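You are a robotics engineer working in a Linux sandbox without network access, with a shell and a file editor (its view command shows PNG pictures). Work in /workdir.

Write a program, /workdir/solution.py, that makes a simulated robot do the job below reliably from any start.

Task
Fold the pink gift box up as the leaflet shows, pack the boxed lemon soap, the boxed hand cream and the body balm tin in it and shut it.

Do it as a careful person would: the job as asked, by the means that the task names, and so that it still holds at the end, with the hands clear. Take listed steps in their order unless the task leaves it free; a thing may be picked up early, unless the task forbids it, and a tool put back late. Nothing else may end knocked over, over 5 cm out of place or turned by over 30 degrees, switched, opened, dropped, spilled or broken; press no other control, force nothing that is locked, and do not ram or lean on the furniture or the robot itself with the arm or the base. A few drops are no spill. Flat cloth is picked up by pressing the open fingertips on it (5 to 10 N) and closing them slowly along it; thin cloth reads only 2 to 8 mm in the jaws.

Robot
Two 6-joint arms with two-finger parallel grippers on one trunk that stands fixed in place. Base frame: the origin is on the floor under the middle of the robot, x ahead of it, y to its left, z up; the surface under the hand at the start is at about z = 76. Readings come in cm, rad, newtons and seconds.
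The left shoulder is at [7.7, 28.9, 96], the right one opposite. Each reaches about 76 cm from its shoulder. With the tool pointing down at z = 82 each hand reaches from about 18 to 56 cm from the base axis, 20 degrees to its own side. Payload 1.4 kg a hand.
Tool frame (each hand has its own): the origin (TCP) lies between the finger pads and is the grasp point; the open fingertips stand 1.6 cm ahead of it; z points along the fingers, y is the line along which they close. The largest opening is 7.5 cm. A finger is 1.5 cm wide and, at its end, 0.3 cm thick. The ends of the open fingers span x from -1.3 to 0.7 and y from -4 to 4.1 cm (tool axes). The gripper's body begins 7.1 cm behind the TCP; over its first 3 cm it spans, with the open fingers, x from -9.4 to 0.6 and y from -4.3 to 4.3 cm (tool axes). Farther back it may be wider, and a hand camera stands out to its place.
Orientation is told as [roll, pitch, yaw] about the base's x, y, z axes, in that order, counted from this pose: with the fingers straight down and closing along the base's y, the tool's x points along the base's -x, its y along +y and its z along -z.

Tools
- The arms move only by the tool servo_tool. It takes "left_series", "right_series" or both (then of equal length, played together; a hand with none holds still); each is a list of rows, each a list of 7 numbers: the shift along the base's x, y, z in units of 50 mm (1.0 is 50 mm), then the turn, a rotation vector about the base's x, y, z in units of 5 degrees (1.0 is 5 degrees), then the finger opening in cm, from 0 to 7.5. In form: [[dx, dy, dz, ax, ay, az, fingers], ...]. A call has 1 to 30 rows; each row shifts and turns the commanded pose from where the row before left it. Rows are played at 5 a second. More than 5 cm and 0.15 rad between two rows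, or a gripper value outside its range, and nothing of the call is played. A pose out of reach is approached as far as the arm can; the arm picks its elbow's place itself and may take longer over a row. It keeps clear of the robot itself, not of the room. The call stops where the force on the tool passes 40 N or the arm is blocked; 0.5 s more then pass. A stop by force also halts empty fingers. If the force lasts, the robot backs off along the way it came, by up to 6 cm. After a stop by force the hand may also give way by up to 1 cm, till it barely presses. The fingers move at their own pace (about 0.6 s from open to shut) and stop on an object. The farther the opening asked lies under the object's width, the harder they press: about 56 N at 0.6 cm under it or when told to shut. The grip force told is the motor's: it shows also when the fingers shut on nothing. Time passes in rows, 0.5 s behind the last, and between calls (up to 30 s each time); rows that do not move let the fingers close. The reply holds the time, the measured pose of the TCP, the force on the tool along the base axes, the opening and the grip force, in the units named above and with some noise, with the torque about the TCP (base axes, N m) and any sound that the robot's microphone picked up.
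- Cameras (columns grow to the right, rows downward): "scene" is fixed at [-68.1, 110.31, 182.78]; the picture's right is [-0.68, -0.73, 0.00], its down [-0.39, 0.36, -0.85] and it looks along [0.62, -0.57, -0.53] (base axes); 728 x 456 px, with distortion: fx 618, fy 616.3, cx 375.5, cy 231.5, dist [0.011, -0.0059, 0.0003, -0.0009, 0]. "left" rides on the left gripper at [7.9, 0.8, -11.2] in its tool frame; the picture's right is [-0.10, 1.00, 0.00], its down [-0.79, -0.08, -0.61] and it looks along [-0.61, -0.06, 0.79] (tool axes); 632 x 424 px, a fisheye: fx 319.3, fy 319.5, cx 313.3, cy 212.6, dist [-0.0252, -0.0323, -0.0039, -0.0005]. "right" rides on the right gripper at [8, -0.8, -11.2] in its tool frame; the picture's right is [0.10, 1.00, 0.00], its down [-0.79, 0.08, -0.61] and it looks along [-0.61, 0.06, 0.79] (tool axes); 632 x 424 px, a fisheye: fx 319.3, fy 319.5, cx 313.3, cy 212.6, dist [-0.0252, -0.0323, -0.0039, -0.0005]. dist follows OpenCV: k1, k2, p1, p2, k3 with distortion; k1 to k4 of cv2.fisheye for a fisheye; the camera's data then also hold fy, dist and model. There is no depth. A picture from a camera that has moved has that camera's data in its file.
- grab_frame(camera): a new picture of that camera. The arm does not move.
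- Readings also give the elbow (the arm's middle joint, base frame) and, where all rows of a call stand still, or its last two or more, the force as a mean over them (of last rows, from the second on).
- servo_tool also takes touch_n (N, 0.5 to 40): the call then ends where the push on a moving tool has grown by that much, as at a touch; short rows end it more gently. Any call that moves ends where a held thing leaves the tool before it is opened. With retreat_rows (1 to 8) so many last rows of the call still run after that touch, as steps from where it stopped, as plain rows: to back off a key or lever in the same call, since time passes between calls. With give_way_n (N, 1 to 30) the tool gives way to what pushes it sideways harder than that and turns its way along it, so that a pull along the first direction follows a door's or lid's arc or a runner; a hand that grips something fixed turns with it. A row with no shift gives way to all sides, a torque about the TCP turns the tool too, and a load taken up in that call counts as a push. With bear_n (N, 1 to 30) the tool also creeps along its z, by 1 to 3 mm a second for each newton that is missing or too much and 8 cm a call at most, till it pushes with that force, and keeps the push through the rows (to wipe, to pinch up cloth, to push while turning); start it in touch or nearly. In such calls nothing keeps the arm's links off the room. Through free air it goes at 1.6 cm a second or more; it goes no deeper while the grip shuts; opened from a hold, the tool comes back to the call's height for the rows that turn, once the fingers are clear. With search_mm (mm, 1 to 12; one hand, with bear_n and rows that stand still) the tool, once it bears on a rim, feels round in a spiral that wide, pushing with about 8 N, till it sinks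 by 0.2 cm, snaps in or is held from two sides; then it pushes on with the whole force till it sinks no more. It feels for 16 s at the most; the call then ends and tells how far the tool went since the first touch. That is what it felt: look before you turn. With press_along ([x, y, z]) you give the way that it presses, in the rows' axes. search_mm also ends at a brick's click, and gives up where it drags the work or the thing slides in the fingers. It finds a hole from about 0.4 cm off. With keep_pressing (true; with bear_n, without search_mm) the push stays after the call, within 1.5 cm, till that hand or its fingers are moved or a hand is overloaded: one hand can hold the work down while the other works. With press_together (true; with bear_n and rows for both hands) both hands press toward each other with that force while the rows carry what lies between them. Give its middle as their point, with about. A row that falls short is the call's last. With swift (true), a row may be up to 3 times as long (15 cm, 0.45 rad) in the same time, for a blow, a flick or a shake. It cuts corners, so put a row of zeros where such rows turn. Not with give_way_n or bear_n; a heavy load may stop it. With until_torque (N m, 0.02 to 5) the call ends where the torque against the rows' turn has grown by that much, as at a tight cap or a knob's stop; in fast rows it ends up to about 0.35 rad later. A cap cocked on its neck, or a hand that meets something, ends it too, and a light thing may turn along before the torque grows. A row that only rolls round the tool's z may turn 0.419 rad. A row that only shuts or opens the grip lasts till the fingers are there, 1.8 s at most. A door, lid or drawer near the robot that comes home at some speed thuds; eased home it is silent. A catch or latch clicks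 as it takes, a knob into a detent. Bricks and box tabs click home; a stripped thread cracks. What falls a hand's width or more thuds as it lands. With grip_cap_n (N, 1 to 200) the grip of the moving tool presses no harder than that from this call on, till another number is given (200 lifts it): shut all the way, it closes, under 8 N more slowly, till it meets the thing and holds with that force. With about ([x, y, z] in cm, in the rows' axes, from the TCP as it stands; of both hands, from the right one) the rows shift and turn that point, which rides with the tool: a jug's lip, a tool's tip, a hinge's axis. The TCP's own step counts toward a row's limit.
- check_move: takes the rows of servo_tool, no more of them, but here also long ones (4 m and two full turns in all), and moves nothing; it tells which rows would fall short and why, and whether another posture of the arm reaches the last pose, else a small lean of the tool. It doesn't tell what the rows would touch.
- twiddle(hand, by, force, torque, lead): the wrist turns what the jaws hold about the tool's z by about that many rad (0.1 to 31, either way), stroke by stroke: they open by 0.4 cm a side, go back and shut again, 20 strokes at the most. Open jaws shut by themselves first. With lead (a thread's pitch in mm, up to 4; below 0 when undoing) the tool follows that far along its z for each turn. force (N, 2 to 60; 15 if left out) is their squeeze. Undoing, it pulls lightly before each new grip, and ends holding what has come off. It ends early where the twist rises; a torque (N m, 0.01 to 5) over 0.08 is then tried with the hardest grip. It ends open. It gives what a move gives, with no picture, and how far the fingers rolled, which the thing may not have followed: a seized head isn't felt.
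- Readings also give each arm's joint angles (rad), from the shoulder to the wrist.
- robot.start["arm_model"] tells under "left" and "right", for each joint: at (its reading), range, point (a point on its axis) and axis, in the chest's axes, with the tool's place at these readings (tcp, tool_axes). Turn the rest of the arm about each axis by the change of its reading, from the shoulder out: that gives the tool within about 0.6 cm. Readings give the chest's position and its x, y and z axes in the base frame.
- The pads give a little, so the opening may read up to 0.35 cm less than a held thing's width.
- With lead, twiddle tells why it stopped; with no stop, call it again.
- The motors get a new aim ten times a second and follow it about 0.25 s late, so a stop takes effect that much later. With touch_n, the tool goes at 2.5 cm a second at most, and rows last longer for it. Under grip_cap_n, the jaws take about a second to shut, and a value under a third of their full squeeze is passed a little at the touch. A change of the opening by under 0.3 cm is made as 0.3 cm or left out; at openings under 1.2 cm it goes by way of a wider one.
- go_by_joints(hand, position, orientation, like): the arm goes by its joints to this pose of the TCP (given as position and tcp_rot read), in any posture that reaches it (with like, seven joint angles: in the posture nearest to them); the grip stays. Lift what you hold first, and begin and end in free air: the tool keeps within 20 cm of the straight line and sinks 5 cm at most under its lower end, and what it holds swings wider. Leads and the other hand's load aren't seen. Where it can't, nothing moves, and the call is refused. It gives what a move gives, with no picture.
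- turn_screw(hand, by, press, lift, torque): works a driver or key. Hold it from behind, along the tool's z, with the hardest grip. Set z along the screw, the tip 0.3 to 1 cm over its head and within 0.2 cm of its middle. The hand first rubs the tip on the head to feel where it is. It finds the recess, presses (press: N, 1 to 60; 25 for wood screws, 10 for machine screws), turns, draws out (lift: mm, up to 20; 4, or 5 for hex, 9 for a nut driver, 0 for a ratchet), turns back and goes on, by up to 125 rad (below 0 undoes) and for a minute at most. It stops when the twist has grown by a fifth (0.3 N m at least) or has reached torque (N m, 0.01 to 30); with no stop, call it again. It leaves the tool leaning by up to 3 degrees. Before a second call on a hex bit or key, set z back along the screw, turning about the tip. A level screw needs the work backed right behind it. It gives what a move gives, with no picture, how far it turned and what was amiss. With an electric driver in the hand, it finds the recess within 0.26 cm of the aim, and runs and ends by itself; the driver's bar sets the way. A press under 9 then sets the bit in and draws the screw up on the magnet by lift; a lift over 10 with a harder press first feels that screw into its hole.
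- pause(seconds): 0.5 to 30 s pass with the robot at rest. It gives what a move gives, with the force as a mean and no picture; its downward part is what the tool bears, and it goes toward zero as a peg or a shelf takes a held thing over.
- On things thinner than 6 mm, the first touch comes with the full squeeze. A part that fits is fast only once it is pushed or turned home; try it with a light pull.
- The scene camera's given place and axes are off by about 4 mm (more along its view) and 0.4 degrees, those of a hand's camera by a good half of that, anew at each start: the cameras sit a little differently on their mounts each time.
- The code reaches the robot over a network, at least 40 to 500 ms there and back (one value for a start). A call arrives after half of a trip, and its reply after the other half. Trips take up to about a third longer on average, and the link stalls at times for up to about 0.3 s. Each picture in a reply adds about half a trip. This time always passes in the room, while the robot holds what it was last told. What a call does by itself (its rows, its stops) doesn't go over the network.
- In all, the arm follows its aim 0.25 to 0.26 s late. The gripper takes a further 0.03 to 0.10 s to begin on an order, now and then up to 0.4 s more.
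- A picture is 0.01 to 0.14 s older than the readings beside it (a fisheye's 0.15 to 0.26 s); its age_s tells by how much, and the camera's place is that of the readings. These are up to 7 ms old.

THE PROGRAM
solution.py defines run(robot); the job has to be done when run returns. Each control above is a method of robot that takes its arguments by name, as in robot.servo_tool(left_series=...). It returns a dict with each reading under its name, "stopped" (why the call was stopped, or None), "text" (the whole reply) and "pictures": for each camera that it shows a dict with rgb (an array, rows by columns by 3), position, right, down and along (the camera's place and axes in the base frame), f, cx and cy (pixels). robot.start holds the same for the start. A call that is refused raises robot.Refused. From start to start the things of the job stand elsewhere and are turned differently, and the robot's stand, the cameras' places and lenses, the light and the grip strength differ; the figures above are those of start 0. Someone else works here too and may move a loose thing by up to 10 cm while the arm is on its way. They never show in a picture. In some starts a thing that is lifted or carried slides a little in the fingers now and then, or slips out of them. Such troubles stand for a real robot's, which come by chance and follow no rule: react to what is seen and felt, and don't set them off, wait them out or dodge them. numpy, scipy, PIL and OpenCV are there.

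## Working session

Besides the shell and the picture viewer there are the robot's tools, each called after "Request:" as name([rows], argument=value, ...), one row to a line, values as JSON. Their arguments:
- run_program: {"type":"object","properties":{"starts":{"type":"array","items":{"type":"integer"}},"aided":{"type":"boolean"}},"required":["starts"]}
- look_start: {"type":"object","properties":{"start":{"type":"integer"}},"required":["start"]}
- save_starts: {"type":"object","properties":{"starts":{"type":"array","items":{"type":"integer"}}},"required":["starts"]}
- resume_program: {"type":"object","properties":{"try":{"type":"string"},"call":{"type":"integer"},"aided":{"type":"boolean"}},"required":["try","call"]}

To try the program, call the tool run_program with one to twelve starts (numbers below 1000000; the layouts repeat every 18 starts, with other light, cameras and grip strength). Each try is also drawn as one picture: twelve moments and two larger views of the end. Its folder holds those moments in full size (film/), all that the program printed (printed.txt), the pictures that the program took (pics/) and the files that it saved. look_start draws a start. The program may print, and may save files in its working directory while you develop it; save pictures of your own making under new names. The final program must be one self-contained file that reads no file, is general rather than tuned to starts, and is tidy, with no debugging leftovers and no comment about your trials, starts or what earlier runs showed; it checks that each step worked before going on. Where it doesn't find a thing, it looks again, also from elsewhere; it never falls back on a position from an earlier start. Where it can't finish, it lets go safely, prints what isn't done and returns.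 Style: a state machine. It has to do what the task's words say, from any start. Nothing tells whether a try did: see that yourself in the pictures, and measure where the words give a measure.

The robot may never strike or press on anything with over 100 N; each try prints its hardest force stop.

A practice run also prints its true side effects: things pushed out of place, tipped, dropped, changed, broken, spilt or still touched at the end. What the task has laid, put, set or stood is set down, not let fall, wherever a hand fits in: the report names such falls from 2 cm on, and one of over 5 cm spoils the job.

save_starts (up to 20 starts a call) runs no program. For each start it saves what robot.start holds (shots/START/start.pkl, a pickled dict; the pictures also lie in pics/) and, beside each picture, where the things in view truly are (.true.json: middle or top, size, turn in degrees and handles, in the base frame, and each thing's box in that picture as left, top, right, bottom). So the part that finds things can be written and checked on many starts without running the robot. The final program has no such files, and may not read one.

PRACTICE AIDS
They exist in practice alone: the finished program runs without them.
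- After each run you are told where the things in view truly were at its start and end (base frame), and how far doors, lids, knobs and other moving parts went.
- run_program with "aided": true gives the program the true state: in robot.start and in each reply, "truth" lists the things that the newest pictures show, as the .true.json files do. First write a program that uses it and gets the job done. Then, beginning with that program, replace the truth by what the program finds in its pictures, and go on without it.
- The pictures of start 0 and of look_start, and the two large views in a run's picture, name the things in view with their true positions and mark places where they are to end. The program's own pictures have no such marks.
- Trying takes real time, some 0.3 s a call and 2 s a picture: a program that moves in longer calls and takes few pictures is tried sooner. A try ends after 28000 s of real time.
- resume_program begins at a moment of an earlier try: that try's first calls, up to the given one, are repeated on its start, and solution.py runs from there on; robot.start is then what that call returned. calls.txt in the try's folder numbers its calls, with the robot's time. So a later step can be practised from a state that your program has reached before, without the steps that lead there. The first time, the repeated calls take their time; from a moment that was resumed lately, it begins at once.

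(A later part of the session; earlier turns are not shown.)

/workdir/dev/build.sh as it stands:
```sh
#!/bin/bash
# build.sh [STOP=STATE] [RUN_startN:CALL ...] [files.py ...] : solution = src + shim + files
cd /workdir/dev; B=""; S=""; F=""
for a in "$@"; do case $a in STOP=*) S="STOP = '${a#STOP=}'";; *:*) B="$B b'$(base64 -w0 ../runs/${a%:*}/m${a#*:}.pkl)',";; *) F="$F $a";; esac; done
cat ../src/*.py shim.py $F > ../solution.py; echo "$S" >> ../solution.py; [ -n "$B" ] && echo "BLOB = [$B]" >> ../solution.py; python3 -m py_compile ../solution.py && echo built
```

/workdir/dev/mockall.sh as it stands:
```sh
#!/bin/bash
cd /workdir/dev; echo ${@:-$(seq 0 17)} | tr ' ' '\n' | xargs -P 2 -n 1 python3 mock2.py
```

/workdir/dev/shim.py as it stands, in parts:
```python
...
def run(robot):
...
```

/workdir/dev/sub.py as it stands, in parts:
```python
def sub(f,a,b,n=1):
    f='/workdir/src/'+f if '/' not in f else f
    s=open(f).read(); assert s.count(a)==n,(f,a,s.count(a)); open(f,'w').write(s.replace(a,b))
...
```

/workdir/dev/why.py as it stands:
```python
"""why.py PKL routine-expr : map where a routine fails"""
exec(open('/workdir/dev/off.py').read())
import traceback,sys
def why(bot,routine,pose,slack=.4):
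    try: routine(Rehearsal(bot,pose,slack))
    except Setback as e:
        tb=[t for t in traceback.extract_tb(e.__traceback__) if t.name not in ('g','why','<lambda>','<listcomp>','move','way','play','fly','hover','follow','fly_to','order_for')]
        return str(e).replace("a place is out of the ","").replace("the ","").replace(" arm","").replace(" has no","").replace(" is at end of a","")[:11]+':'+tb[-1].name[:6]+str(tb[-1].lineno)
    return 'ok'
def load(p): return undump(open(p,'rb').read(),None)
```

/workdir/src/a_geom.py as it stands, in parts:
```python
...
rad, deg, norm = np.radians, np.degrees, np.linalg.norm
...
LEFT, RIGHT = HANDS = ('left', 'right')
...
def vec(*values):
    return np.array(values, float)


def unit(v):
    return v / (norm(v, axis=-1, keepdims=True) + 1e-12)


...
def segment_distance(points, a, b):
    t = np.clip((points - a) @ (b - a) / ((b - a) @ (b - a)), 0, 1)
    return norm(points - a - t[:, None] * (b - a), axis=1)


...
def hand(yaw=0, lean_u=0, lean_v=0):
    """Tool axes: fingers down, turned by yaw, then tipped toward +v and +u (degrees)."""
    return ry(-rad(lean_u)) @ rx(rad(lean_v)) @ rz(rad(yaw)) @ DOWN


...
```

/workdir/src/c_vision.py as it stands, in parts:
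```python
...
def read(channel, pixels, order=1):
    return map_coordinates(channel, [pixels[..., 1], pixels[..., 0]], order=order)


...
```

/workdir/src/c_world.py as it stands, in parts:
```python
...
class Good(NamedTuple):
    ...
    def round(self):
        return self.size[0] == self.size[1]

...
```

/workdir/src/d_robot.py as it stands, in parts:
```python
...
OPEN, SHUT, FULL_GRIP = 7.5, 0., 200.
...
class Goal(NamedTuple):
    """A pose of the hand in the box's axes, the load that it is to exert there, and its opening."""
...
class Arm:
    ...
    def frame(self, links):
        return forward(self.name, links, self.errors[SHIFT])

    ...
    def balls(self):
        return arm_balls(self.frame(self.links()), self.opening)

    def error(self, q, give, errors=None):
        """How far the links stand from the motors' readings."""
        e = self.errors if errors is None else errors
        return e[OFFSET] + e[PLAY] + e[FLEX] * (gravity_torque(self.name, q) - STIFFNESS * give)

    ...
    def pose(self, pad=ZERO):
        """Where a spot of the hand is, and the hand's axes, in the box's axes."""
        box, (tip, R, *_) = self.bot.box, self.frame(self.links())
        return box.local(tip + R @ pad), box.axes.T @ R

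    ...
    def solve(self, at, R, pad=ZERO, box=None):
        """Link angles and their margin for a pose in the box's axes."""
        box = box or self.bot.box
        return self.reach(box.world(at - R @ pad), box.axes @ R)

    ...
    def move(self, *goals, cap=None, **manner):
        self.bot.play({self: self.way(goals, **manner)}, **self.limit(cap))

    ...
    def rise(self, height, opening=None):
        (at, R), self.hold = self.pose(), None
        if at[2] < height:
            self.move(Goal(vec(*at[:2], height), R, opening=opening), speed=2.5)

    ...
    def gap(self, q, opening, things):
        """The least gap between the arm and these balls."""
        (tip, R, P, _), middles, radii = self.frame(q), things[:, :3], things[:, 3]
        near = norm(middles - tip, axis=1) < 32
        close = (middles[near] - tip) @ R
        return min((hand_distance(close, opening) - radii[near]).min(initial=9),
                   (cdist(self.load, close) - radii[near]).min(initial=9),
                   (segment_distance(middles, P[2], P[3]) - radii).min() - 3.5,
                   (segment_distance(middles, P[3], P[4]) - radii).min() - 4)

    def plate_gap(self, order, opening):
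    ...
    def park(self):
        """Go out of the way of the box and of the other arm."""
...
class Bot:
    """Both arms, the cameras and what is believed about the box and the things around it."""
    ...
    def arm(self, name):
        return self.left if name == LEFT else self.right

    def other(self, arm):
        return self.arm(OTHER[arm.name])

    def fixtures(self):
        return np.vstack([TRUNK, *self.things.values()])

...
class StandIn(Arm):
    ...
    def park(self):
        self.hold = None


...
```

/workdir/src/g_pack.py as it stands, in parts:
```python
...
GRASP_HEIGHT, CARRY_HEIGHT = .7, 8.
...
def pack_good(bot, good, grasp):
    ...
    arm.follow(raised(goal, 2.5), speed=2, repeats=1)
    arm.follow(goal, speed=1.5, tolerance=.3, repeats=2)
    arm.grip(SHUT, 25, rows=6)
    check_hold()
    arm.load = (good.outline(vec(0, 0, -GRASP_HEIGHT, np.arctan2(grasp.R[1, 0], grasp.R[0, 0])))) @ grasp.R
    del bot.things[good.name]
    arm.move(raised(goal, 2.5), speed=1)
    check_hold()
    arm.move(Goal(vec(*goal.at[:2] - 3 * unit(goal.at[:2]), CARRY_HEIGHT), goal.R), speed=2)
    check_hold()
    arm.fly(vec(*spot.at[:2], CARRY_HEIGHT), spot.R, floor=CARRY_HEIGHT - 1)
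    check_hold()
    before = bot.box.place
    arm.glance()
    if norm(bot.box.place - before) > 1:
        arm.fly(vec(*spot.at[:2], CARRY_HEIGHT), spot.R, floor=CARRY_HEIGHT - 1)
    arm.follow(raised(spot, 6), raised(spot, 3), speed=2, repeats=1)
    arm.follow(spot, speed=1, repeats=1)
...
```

View /tmp/a.png

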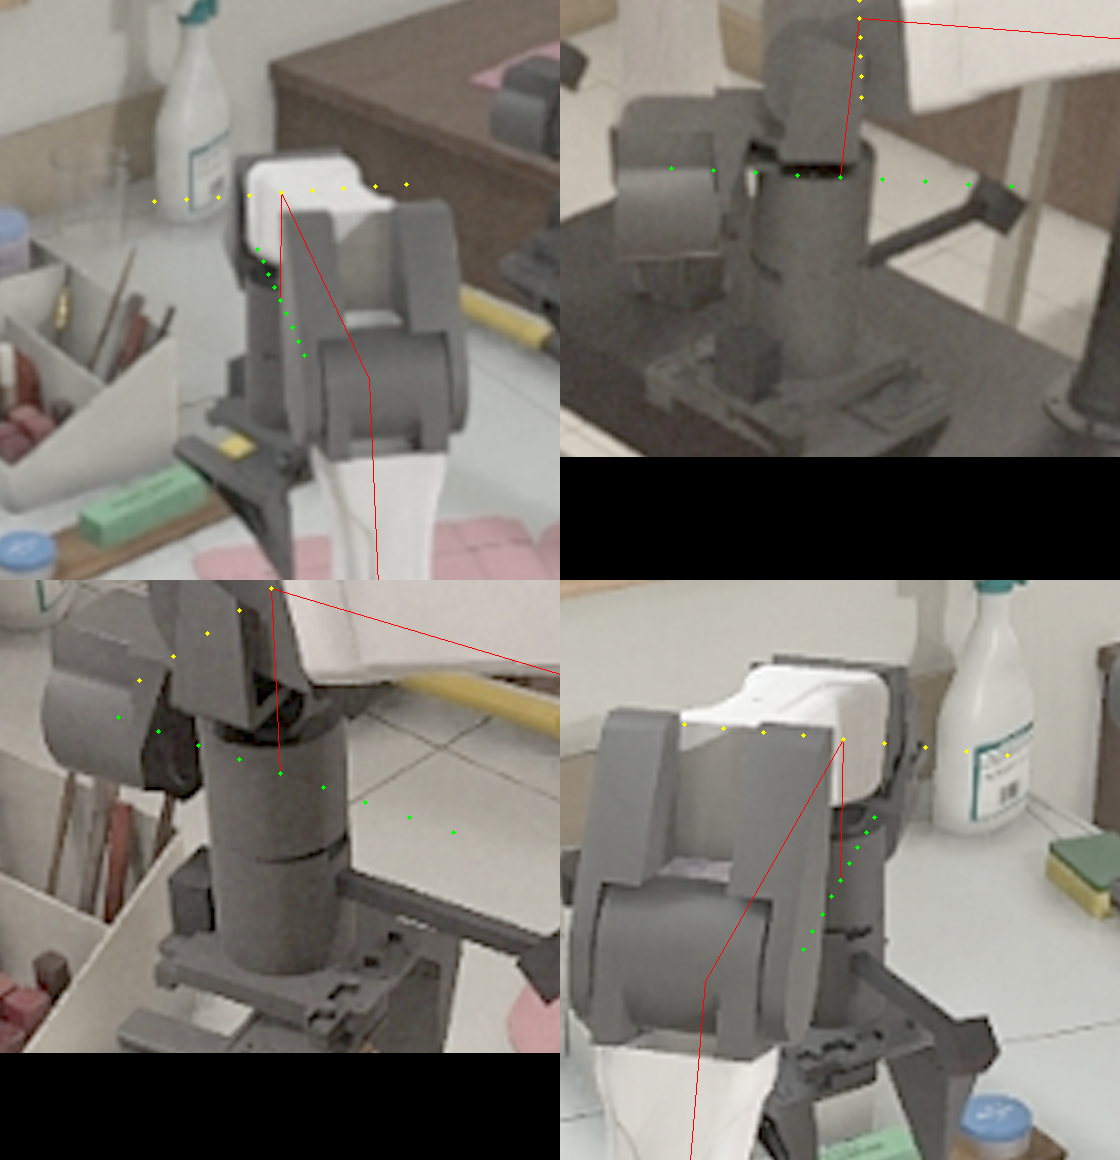

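```bash
cd /workdir/dev; export OMP_NUM_THREADS=1; cat sub.py; grep -n "TEXT 464" -B8 -A12 ../runs/082_start56/log.txt | cut -c1-170; cat verb.py; grep -n "balls()\|arm_balls" ../src/*.py | cut -c1-140
```

```text
def sub(f,a,b,n=1):
    f='/workdir/src/'+f if '/' not in f else f
    s=open(f).read(); assert s.count(a)==n,(f,a,s.count(a)); open(f,'w').write(s.replace(a,b))
def between(f,a,b,new):
    f='/workdir/src/'+f if '/' not in f else f
    s=open(f).read(); i=s.index(a); j=s.index(b,i) if b else len(s); open(f,'w').write(s[:i]+new+s[j:])
192-  look@446 r 79/99 s1 e[-0.1  0.2  0.3] wt76/85 Ffe81/90
193-  ? f 37/39 sd1.0 57/57
194-  = fw90 wt85 iw94 bw39 f57 Fs89 Ffe90 Fbe85? Fw90? Ns90 Nfe90? Nbe87 Nw90 [33.  -2.4 -3. ]
195-  look@451 l 183/214 s2 e[0.3 0.  0.2] wt75/85 Ffe83/90
196-## PACK @451 t907 fw90 wt85 iw94 bw39 f57 Fs89 Ffe90 Fbe85 Fw90? Ns90 Nfe90? Nbe87 Nw90? [33.  -2.4 -3. ] []
197-  look@454 r 153/160 s8 e[0.2 0.  0.1] Ffe82/90
198-  good hand cream [57.4 -3.2 77.  90.6] [57.0, -3.3, 78.3] 91.0 0
199-> pack_good hand cream @454 t917
200:  TEXT 464 right hand out of reach, approached as far as the arm can: row 2 (row 2: the arm would meet the other arm; short by 0.4 cm and 0.052 rad)
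201-Setback: an arm fell short of its place.
202-## RECOVER @464 t937 fw90 wt85 iw94 bw39 f57? Fs89 Ffe90 Fbe85 Fw90? Ns90 Nfe90? Nbe87 Nw90 [33.  -2.4 -3. ] [3.99, 2.9]
203-  look@471 l 178/231 s1 e[ 0.4  0.2 -0.5] wt76/87 iw96/92 Ffe81/90
204-  look@474 r 147/192 s1 e[ 0.3  0.1 -0.5] wt76/87 iw96/92 Ffe81/90
205-## PACK @474 t965 fw89 wt87 iw92 bw38 f57? Fs89 Ffe90 Fbe85 Fw90 Ns90 Nfe90? Nbe87 Nw90? [33.  -2.4 -3. ] []
206-  good hand cream [32.9  3.2 77.3 58.6] [31.9, 2.6, 80.8] -118.0 36
207-  look@478 r 69/83 s2 e[ 0.3  0.1 -0.4] wt76/87 iw96/92 Ffe81/90
208-  good hand cream None [31.9, 2.6, 80.8] -118.0 36
209-  good hand cream [34.3  1.  76.3 26.6] [31.9, 2.6, 80.8] -118.0 36
210-  look@483 l 98/151 s2 e[ 0.3  0.1 -0.5] wt76/87 iw96/92 Ffe81/90
211-  good hand cream [30.4 -0.6 76.2 69. ] [30.7, -0.4, 77.6] -114.0 0
212-  look@485 l 121/132 s2 e[ 0.3  0.1 -0.5] wt76/87 iw96/92 Ffe80/90
_play = Bot.play
def play(self, ways, **o):
    try: _play(self, ways, **o)
    finally:
        for arm in ways:
            at, R = arm.pose(); p = true_pose(self.robot); T = self.robot.T
            tip = forward(arm.name, arm.order + arm.error(arm.joints, NO_GIVE), arm.errors[SHIFT])[0]
            print(f'  {self.robot.n}', arm.name[0], at.round(1), 'lead', (self.box.local(tip) - at).round(1), 'z', R[:2, 2].round(2), 'F', (self.box.axes.T @ arm.force).round().astype(int), 'g%.1f' % arm.width,
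                  ' '.join(f"{AB(n)}{T[n]['now']:.0f}" + '?' * (n not in self.robot.fresh) for n in WATCH), (p * [1, 1, 57.3]).round(1))
Bot.play = play
../src/a_geom.py:192:def arm_balls(frame, opening):
../src/d_robot.py:53:        return arm_balls(self.frame(self.links()), self.opening)
../src/d_robot.py:244:        view = View(self.name, bot.robot.start['pictures'][self.name], bot.gains[self.name], bot.other(self).balls())
../src/d_robot.py:309:        return np.vstack([balls(card[card[:, 2] > TABLE + .6], .15), self.fixtures(), self.other(arm).balls()])
../src/d_robot.py:350:        hiding = np.vstack([arm.balls() for arm in self.arms if arm.name != camera])
../src/d_robot.py:445:                        or other.hold and arm.gap(arm.links(), arm.opening, other.balls()) < self.slack + 1):
```

```bash
cd /workdir/dev; export OMP_NUM_THREADS=1; cp -r ../src src_v3; cat > /tmp/p.py <<'E'
exec(open('/workdir/dev/sub.py').read())
sub('a_geom.py','''def arm_balls(frame, opening):
    """Balls (x, y, z, radius) that roughly cover an arm and its hand."""
    tip, R, P, _ = frame
    links = [balls(np.linspace(a, b, 8), 4.) for a, b in zip(P[1:4], P[2:5])]
''','''def limbs(frame):
    """Both ends and the radius of the upper arm, the forearm, the wrist and the motor that stands out ahead of the wrist."""
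    _, _, P, axes = frame
    ahead = np.cross(axes[3], unit(P[3] - P[4]))
    return (P[1], P[2], 4.), (P[2], P[3], 3.7), (P[3], P[4], 4.), (P[4], P[4] + 7.5 * ahead, 3.8)


def arm_balls(frame, opening):
    """Balls (x, y, z, radius) that roughly cover an arm and its hand."""
    tip, R, *_ = frame
    links = [balls(np.linspace(a, b, int(norm(b - a) / 3.5) + 1), radius) for a, b, radius in limbs(frame)]
''')
sub('d_robot.py','''        (tip, R, P, _), middles, radii = self.frame(q), things[:, :3], things[:, 3]
''','''        frame, middles, radii = self.frame(q), things[:, :3], things[:, 3]
        tip, R, *_ = frame
''')
sub('d_robot.py','''                   (segment_distance(middles, P[2], P[3]) - radii).min() - 3.5,
                   (segment_distance(middles, P[3], P[4]) - radii).min() - 4)
''','''                   *((segment_distance(middles, a, b) - radii).min() - radius for a, b, radius in limbs(frame)[1:]))
''')
sub('d_robot.py','''        (at, R), self.hold = self.pose(), None
        if at[2] < height:
''','''        (at, R), other = self.pose(), self.bot.other(self)
        if self.hold and not other.hold and self.gap(self.solve(vec(*at[:2], height), R)[0], OPEN, other.balls()) < 3:
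            other.park()
        self.hold = None
        if at[2] < height:
''')
E
python3 /tmp/p.py; cat > /tmp/t.py <<'E'
exec(open('/workdir/dev/why.py').read())
for f,h in (('082_start56/m464',RIGHT),('082_start56/m255',LEFT),('082_start54/m226',LEFT)):
    bot=load(f'/workdir/runs/{f}.pkl').bot; arm=bot.arm(h); o=bot.other(arm)
    print(f,arm.gap(arm.links(),arm.opening,o.balls()),o.gap(o.links(),o.opening,arm.balls()))
    for a in (arm,o):
        tip,R,P,_=fr=a.frame(a.links()); print('  ',a.name,a.links().round(2),tip.round(1),P[2:5].round(1).tolist(),limbs(fr)[3][1].round(1))
job=load('/workdir/runs/082_start59/m465.pkl'); bot=job.bot; arm=bot.left
for at in (vec(-2,11,6),vec(-2,9.1,3.8)): print(arm.gap(arm.solve(at,hand(0,0,-50))[0],0,bot.things['leaflet']))
E
python3 /tmp/t.py
```

```text
082_start56/m464 0.22673266207338028 0.22673266207338028
   right [ 0.93  0.78  0.99  1.33  1.62 -0.18] [31.8  2.9 89.8] [[17.6, -13.6, 114.7], [32.6, 6.7, 115.6], [32.8, 6.9, 108.2]] [ 37.2  12.9 108.4]
   left [ 0.39 -0.11  1.96  1.3   1.57  0.38] [24.  21.  95.8] [[5.2, 30.4, 122.3], [28.5, 20.9, 121.5], [28.5, 20.9, 114.1]] [ 35.4  18.1 114. ]
082_start56/m255 -2.0318748753631954 -2.0318748753631946
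   left [ 0.68  0.35  2.07  0.35  1.13 -0.76] [32.3  2.3 81.7] [[14.6, 23.0, 120.9], [30.7, 10.1, 106.4], [32.8, 8.4, 99.5]] [ 38.2   4.  102.2]
   right [0.68 0.52 1.64 0.99 2.23 0.8 ] [ 38.3 -14.4  86.5] [[17.0, -20.4, 118.9], [35.3, -5.5, 110.2], [35.2, -5.5, 102.8]] [ 41.1  -0.8 102.7]
082_start54/m226 -1.5302742171349433 -1.5302742171349433
   left [ 0.62  0.35  2.09  0.39  1.11 -0.85] [31.8  4.5 81.5] [[14.0, 23.6, 121.1], [30.6, 11.7, 106.4], [32.5, 10.3, 99.3]] [ 38.3   6.2 101.7]
   right [0.72 0.56 1.57 1.08 2.23 0.86] [ 38.2 -13.   87. ] [[17.8, -19.4, 118.5], [35.9, -3.7, 110.6], [35.5, -4.0, 103.2]] [ 41.2   0.9 102.8]
-2.707605892651517
-1.1283902923986036
```

```bash
cd /workdir/dev; export OMP_NUM_THREADS=1; ./build.sh; time ./mockall.sh
```

```text
built
0 ok END DONE calls 530 sim 961 real 21
2 ok END DONE calls 472 sim 886 real 18
1 ok END DONE calls 494 sim 900 real 70
3 ok END DONE calls 472 sim 863 real 31
4 ok END DONE calls 455 sim 842 real 17
5 ok END DONE calls 461 sim 854 real 17
6 ok END DONE calls 457 sim 848 real 17
7 ok END DONE calls 465 sim 872 real 17
8 ok END DONE calls 456 sim 845 real 17
10 ok END DONE calls 479 sim 885 real 18
11 ok END DONE calls 466 sim 856 real 20
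9 ok END DONE calls 498 sim 911 real 60
13 ok END DONE calls 461 sim 842 real 17
12 ok END DONE calls 474 sim 888 real 30
14 ok END DONE calls 467 sim 861 real 17
15 ok END DONE calls 463 sim 858 real 16
17 ok END DONE calls 476 sim 873 real 19
16 ok END DONE calls 495 sim 915 real 38
real	4m4.281s
user	7m48.198s
sys	0m2.694s
```

```bash
cd /workdir/dev; export OMP_NUM_THREADS=1; cat > gaps2.py <<'E'
_pl = Bot.play; GAP = {}
def play(self, ways, **o):
    import inspect as I
    n = ([f.function for f in I.stack() if f.function in OPS] or ['-'])[0]
    for arm, way in ways.items():
        for order, give, op in way[::2] + way[-1:]:
            q = order - give + arm.error(order - give, give)
            for k, b in (('leaf', self.things.get('leaflet')), ('behind', self.things.get('behind')), ('arm', self.other(arm).balls() if len(ways) == 1 else None)):
                if b is not None:
                    g = round(arm.gap(q, op, b), 1)
                    if g < (.6 if k != 'arm' else .8): GAP[n + ':' + k] = min(GAP.get(n + ':' + k, 9), g)
    _pl(self, ways, **o)
OPS = 'fly_to rise drag_blank carry_box hold_down take_side release_side hold_tray loosen_far_side loosen_near_side lift_side crease_side turn_ear loosen_front prefold_front roll_front click_front level_wall_top raise_lid fold_wing fold_flap shut_lid lid_stays_shut pack_good draw_nearer'.split()
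Bot.play = play
def main(job):
    job.run(); print('GAPS', {k: float(v) for k, v in GAP.items()})
E
./build.sh gaps2.py; time ./mockall.sh >/dev/null; for i in $(seq 0 17); do echo -n "$i "; grep -h GAPS /tmp/mock/out$i* ; done
```

```text
built
0 GAPS {}
1 GAPS {'pack_good:behind': 0.0}
GAPS {}
GAPS {'loosen_front:leaf': 0.3, 'hold_tray:leaf': -0.0, 'pack_good:behind': 0.3}
GAPS {'rise:leaf': -1.1, 'fly_to:leaf': -0.8, 'hold_tray:leaf': 0.3, 'pack_good:behind': 0.2}
GAPS {}
GAPS {'pack_good:behind': 0.5, 'pack_good:leaf': 0.4}
GAPS {}
GAPS {'pack_good:behind': 0.4, 'pack_good:leaf': -1.2, 'fly_to:leaf': -1.0}
GAPS {'hold_tray:leaf': 0.3}
2 GAPS {'pack_good:behind': 0.4}
3 GAPS {'pack_good:behind': 0.0}
4 GAPS {'pack_good:behind': 0.1}
5 GAPS {'hold_tray:leaf': 0.3, 'pack_good:behind': 0.5}
6 GAPS {'pack_good:behind': 0.2}
7 GAPS {'pack_good:behind': 0.2}
8 GAPS {'pack_good:behind': 0.2}
9 GAPS {'pack_good:behind': 0.2}
10 GAPS {}
11 GAPS {'loosen_front:leaf': 0.3, 'hold_tray:leaf': -0.0, 'pack_good:behind': 0.3}
12 GAPS {'rise:leaf': -1.1, 'fly_to:leaf': -0.8, 'hold_tray:leaf': 0.3, 'pack_good:behind': 0.2}
13 GAPS {}
14 GAPS {'pack_good:behind': 0.5, 'pack_good:leaf': 0.4}
15 GAPS {}
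16 GAPS {'pack_good:behind': 0.4, 'pack_good:leaf': -1.2, 'fly_to:leaf': -1.0}
17 GAPS {'hold_tray:leaf': 0.3}
real	4m16.882s
user	8m14.573s
sys	0m2.830s
```

```bash
cd /workdir/dev; export OMP_NUM_THREADS=1; sed -i "s/if g < (.6 if k != 'arm' else .8): GAP/if g < -.2: print('NEG', n, k, g, arm.name, self.box.local(arm.frame(q)[0]).round(1), arm.frame(q)[0].round(1), [f.function + str(f.lineno) for f in I.stack()[1:5]])\n                    if g < (.6 if k != 'arm' else .8): GAP/" gaps2.py; ./build.sh gaps2.py; ./mockall.sh 12 16; grep -h -B1 NEG /tmp/mock/out12 /tmp/mock/out16 | cut -c1-220
```

```text
built
12 ok END DONE calls 474 sim 888 real 25
16 ok END DONE calls 495 sim 915 real 33
> carry_box right 1 [ 38.5  -8.  -10. ] @65 t130
NEG rise leaf -1.1 left [-7.8  8.7  9.5] [29.9  6.7 85.5] ['move907', 'rise941', 'park1014', 'take_side1299']
NEG rise leaf -1.1 left [-7.8  8.7  9.5] [29.9  6.7 85.5] ['move907', 'rise941', 'park1014', 'take_side1299']
NEG fly_to leaf -0.8 left [-6.7  8.  11.7] [30.6  5.6 87.7] ['fly_to1000', 'park1015', 'take_side1299', 'carry_box1334']
--
> carry_box left -1 [ 32.5 -14.4   0. ] @202 t396
NEG rise leaf -0.3 left [-4.  17.2  8.3] [29.5  4.8 84.3] ['move907', 'rise941', 'take_side1300', 'carry_box1334']
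--
> pack_good lemon soap @419 t796
NEG pack_good leaf -1.2 left [20.4  9.1  8. ] [53.8  6.  84. ] ['move907', 'pack_good1934', 'g2473', 'pg20']
NEG pack_good leaf -1.2 left [20.4  9.1  8. ] [53.8  6.  84. ] ['move907', 'pack_good1934', 'g2473', 'pg20']
NEG fly_to leaf -1.0 left [20.8  6.4 10.2] [54.1  3.3 86.2] ['fly_to1000', 'fly1005', 'pack_good1936', 'g2473']
```

```bash
cd /workdir/dev; export OMP_NUM_THREADS=1; cat > /tmp/p.py <<'E'
exec(open('/workdir/dev/sub.py').read())
sub('g_pack.py','''    arm.move(Goal(vec(*goal.at[:2] - 3 * unit(goal.at[:2]), CARRY_HEIGHT), goal.R), speed=2)
''','''    places = [vec(*goal.at[:2] - 3 * unit(way[:2]), CARRY_HEIGHT) for way in (goal.at, U + V, V, U - V)]
    arm.move(Goal(max(places, key=lambda at: min(.3, arm.gap(arm.solve(at, goal.R)[0], width, bot.fixtures()))), goal.R), speed=2)
''')
E
python3 /tmp/p.py;  ./build.sh gaps2.py; ./mockall.sh 14 16; grep -h GAPS /tmp/mock/out14 /tmp/mock/out16 | cut -c1-220; ./build.sh
```

```text
built
14 ok END DONE calls 467 sim 861 real 16
16 ok END DONE calls 494 sim 912 real 33
GAPS {'pack_good:behind': 0.5, 'pack_good:leaf': 0.4}
GAPS {'pack_good:behind': 0.4}
built
```

```bash
cd /workdir; sed -n 44,115p src/c_world.py; cat src/c_vision.py | sed -n 1,110p
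```

```text
    def balls(self, pose):
        across = (np.linspace(-s / 2 + 1, s / 2 - 1, int(s / 1.2)) for s in self.size[:2])
        points = grid(*across, [self.size[2] - 1])
        points = points[norm(points[:, :2], axis=1) < (1.8 if self.round else 9)]
        return balls(points @ rz(pose[3]).T + pose[:3], 1.1)


CREAM = Good('hand cream', (11.5, 3, 2.6), (85, 170), .17)
SOAP = Good('lemon soap', (7.5, 4.8, 2.6), (37, 62), .45)
TIN = Good('body balm tin', (5.2, 5.2, 2.4), (195, 235), .28, 1.4)
GOODS = (CREAM, TIN, SOAP)
COMPASS = np.array([polar(U, V, a)[:2] for a in range(0, 360, 10)])


class Patch(NamedTuple):
    """A patch of colour in a view: how far it reaches in each direction in which its end is seen."""
    view: View
    middle: np.ndarray
    directions: np.ndarray
    reach: np.ndarray


def patches(view, good):
    """The patches of a good's colour, each without and with the paler pixels that a glare may have made."""
    hue, saturation, value = np.moveaxis(cv2.cvtColor(cv2.GaussianBlur(view.rgb, (0, 0), .7), cv2.COLOR_RGB2HSV), 2, 0)
    hued = (hue > good.hues[0]) & (hue < good.hues[1]) & (value > 22)
    plain, pale = hued & (saturation > good.saturation), hued & (value > 120) & (saturation > good.saturation / 5)
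    found = []
    for mask in (plain, plain | pale):
        mask = cv2.morphologyEx(mask.astype(np.uint8), cv2.MORPH_OPEN, np.ones((2, 2), np.uint8), anchor=(0, 0))
        labels = cv2.connectedComponents(cv2.morphologyEx(mask, cv2.MORPH_CLOSE, np.ones((7, 7), np.uint8)))[1]
        for label in np.flatnonzero(np.bincount(labels[plain & (labels > 0)]) >= 45):
            pixels = np.argwhere(labels == label)[:, ::-1]
            along = pixels @ COMPASS.T
            seen = read(view.clear, pixels[along.argmax(0)] + 2 * COMPASS, 0) > 0
            found.append(Patch(view, pixels.mean(0), COMPASS[seen], along.max(0)[seen] + .5))
    return [patch for patch in found if len(patch.reach) >= 16]


def fit_good(good, seen, start, height):
    """The pose at which a good fills these patches, and its misfit (cm); its foot is at about some height."""
    def misfit(pose):
        points = good.outline(pose, good.coloured_from)
        return np.concatenate([((p.view.project(points) @ p.directions.T).max(0) - p.reach)
                               * norm(start - p.view.position) / p.view.picture['f'] for p in seen])

    limits = vec(-np.inf, -np.inf, height - .8, -np.inf), vec(np.inf, np.inf, height + .5, np.inf)
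    fits = [least_squares(lambda pose: np.r_[misfit(pose), 2 * (pose[2] - height)], vec(*start[:2], height, rad(a)),
                          bounds=limits, loss='soft_l1', f_scale=.3, max_nfev=20)
            for a in ((0,) if good.round else (0, 60, 120))]
    pose = min(fits, key=lambda fit: fit.cost).x
    return pose, np.sqrt(np.mean(misfit(pose) ** 2))


def find_good(good, views, around, radius, height):
    """The pose of a good that lies within a radius of some place, or None if the views do not show it."""
    def spot(patch):
        return patch.view.floor_point(patch.middle, height + .8 * good.size[2])

    seen = [patch for view in views for patch in patches(view, good) if norm(spot(patch)[:2] - around[:2]) < radius]
    fits = [(*fit_good(good, [patch], spot(patch), height), patch) for patch in seen]
    fits = [(pose, misfit, patch) for pose, misfit, patch in fits if misfit < .35]
    if not fits:
        return None
    best = min(fits, key=lambda fit: fit[1] + .01 * norm(fit[0][:2] - around[:2]) + .005 * norm(fit[0][:3] - fit[2].view.position))[0]
    same = {patch.view: patch for pose, _, patch in sorted(fits, key=lambda fit: -fit[1])
            if norm(pose[:2] - best[:2]) < 3 and patch.view.locate}
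    return fit_good(good, same.values(), best[:3], height)[0] if len(same) > 1 else best


# ---------------------------------------------------------------- pictures

def camera_pose(picture):
    a, _, b = np.linalg.svd(np.array([picture['right'], picture['down'], picture['along']]).T)
    return np.array(picture['position'], float), a @ b


def white_balance(picture):
    """Channel gains that make the light, colourless surfaces of a picture grey."""
    rgb = cv2.blur(picture['rgb'], (5, 5)).reshape(-1, 3) + 1.
    grey = rgb[(np.ptp(rgb, axis=1) < .2 * rgb.max(1)) & (rgb.min(1) > 70) & (rgb.max(1) < 245)]
    return 1 / np.median(grey / grey.mean(1, keepdims=True), axis=0) if len(grey) > 500 else np.ones(3)


def ramp(value, low, high):
    return np.clip((value - low) / (high - low), 0, 1)


class View:
    """A picture with its camera's pose, its colour channels and what the robot hides of it."""

    def __init__(self, camera, picture, gains, hiding, locate=None):
        self.camera, self.picture, self.hiding, self.locate = camera, picture, hiding, locate
        self.position, self.axes = camera_pose(picture)
        self.rgb = picture['rgb'].astype(np.float32) * gains.astype(np.float32)
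        self.light = self.rgb.sum(2) + 15
        self.red = self.rgb[..., 0] - self.rgb[..., 1]
        blue = cv2.GaussianBlur(self.rgb[..., 2] - self.rgb[..., 1], (0, 0), 1) / self.light
        self.pink = ramp(self.red / self.light, .035, .075) * ramp(blue, -.05, -.02)
        self.clear = np.zeros(self.light.shape, np.uint8)
        self.clear[3:-3, 3:-3] = 1

    def place(self, state):
        if self.locate:
            self.position, self.axes = self.locate(state[PART[self.camera]])

    def pose_slopes(self, state):
        """How the camera shifts and turns with each of its errors."""
        errors = state[PART[self.camera]]
        poses = [self.locate(errors + step) for step in 1e-4 * np.eye(len(errors))]
        return np.array([np.r_[p - self.position, rotvec(R @ self.axes.T)] for p, R in poses]).T / 1e-4

    def blank_out(self, tip, R, opening):
        """Leave out the fisheye's dark corners and the hand that carries it."""
        rows, columns = np.indices(self.clear.shape)
        self.clear[np.hypot(columns - self.picture['cx'], rows - self.picture['cy']) > .98 * self.picture['f']] = 0
        finger = ([(-.54, 0, 0), (.67, 0, 0), (.67, .27, 0), (-2.8, 0, -3), (.9, .66, -3)],
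                  [(-2.8, 0, -3), (.9, 0, -3), (.9, .66, -3), (-9, 0, -6.5), (1, 2, -6.5), (1, 0, -8), (1, 2, -8)])
        parts = [(np.array(p) + opening / 2 * V) * [1, s, 1] for p in finger for s in (-1, 1)]
        parts.append(np.array([(x, y, z) for x in (-9, .7) for y in (-4.8, 0, 4.8) for z in (-7.5, -14)]))
        mask = np.zeros_like(self.clear)
        for part in parts:
            cv2.fillConvexPoly(mask, cv2.convexHull(self.project(part @ R.T + tip).astype(np.int32)), 1)
        self.clear[cv2.dilate(mask, np.ones((11, 11), np.uint8)) > 0] = 0

    def project(self, points):
        return project(self.picture, (points - self.position) @ self.axes)

    def floor_point(self, pixel, height):
        """The point at this height that shows at a pixel."""
        x, y = (pixel - [self.picture['cx'], self.picture['cy']]) / self.picture['f']
        ray = self.axes @ vec(x, y, np.hypot(x, y) / np.tan(np.hypot(x, y) + 1e-9) if self.locate else 1)
        return self.position + ray * (height - self.position[2]) / min(ray[2], -.05)

    def slope(self, points, normals):
        """How fast each point's picture moves along its normal as the point moves along x, y, z."""
        at = self.project(points)
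        return np.stack([((self.project(points + .01 * d) - at) * normals).sum(1) * 100 for d in np.eye(3)], 1)

    def sees(self, points):
        """Whether points are in the picture, with no part of the robot before them."""
        rays = points - self.position
        seen = (read(self.clear, self.project(points), 0) > 0) & (unit(rays) @ self.axes[:, 2] > .4)
        near, far = (np.sort((PLATE - self.position)[:, None] / (rays + 1e-9), axis=0)[k] for k in (0, 1))
        seen &= np.maximum(near.max(1), 0) > np.minimum(far.min(1), 1)
        for ball in self.hiding:
            middle = ball[:3] - self.position
            along = np.clip(rays @ middle / (rays ** 2).sum(1), 0, 1)
            seen &= norm(along[:, None] * rays - middle, axis=1) > ball[3]
        return seen


def project(picture, points):
    """Pixels of points given in the camera's axes."""
    k, (x, y, z) = picture['dist'], np.moveaxis(points, -1, 0)
    if picture['model'] == 'fisheye':
        r = np.maximum(np.hypot(x, y), 1e-9)
        angle = np.arctan2(r, z)
        t = np.minimum(angle, 1.25) ** 2
        gain = angle * (1 + t * (k[0] + t * (k[1] + t * (k[2] + t * k[3])))) / r
        x, y = x * gain, y * gain
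    else:
        x, y = x / np.maximum(z, 1e-3), y / np.maximum(z, 1e-3)
        t = np.minimum(x * x + y * y, 2)
        gain = 1 + t * (k[0] + t * (k[1] + t * k[4]))
        x, y = (x * gain + 2 * k[2] * x * y + k[3] * (t + 2 * x * x),
                y * gain + 2 * k[3] * x * y + k[2] * (t + 2 * y * y))
    return np.stack([picture['cx'] + picture['f'] * x, picture['cy'] + picture['fy'] * y], -1)


def read(channel, pixels, order=1):
    return map_coordinates(channel, [pixels[..., 1], pixels[..., 0]], order=order)


def search(views, points, weights, around, spans):
    """The x, y and turn within these spans at which a thing's points (z from the table) are the pinkest."""
    reach = np.ceil(np.abs(points[:, :2]).max() * 1.42 + max(spans[:2]))
    across = np.arange(-reach, reach + 1)
```

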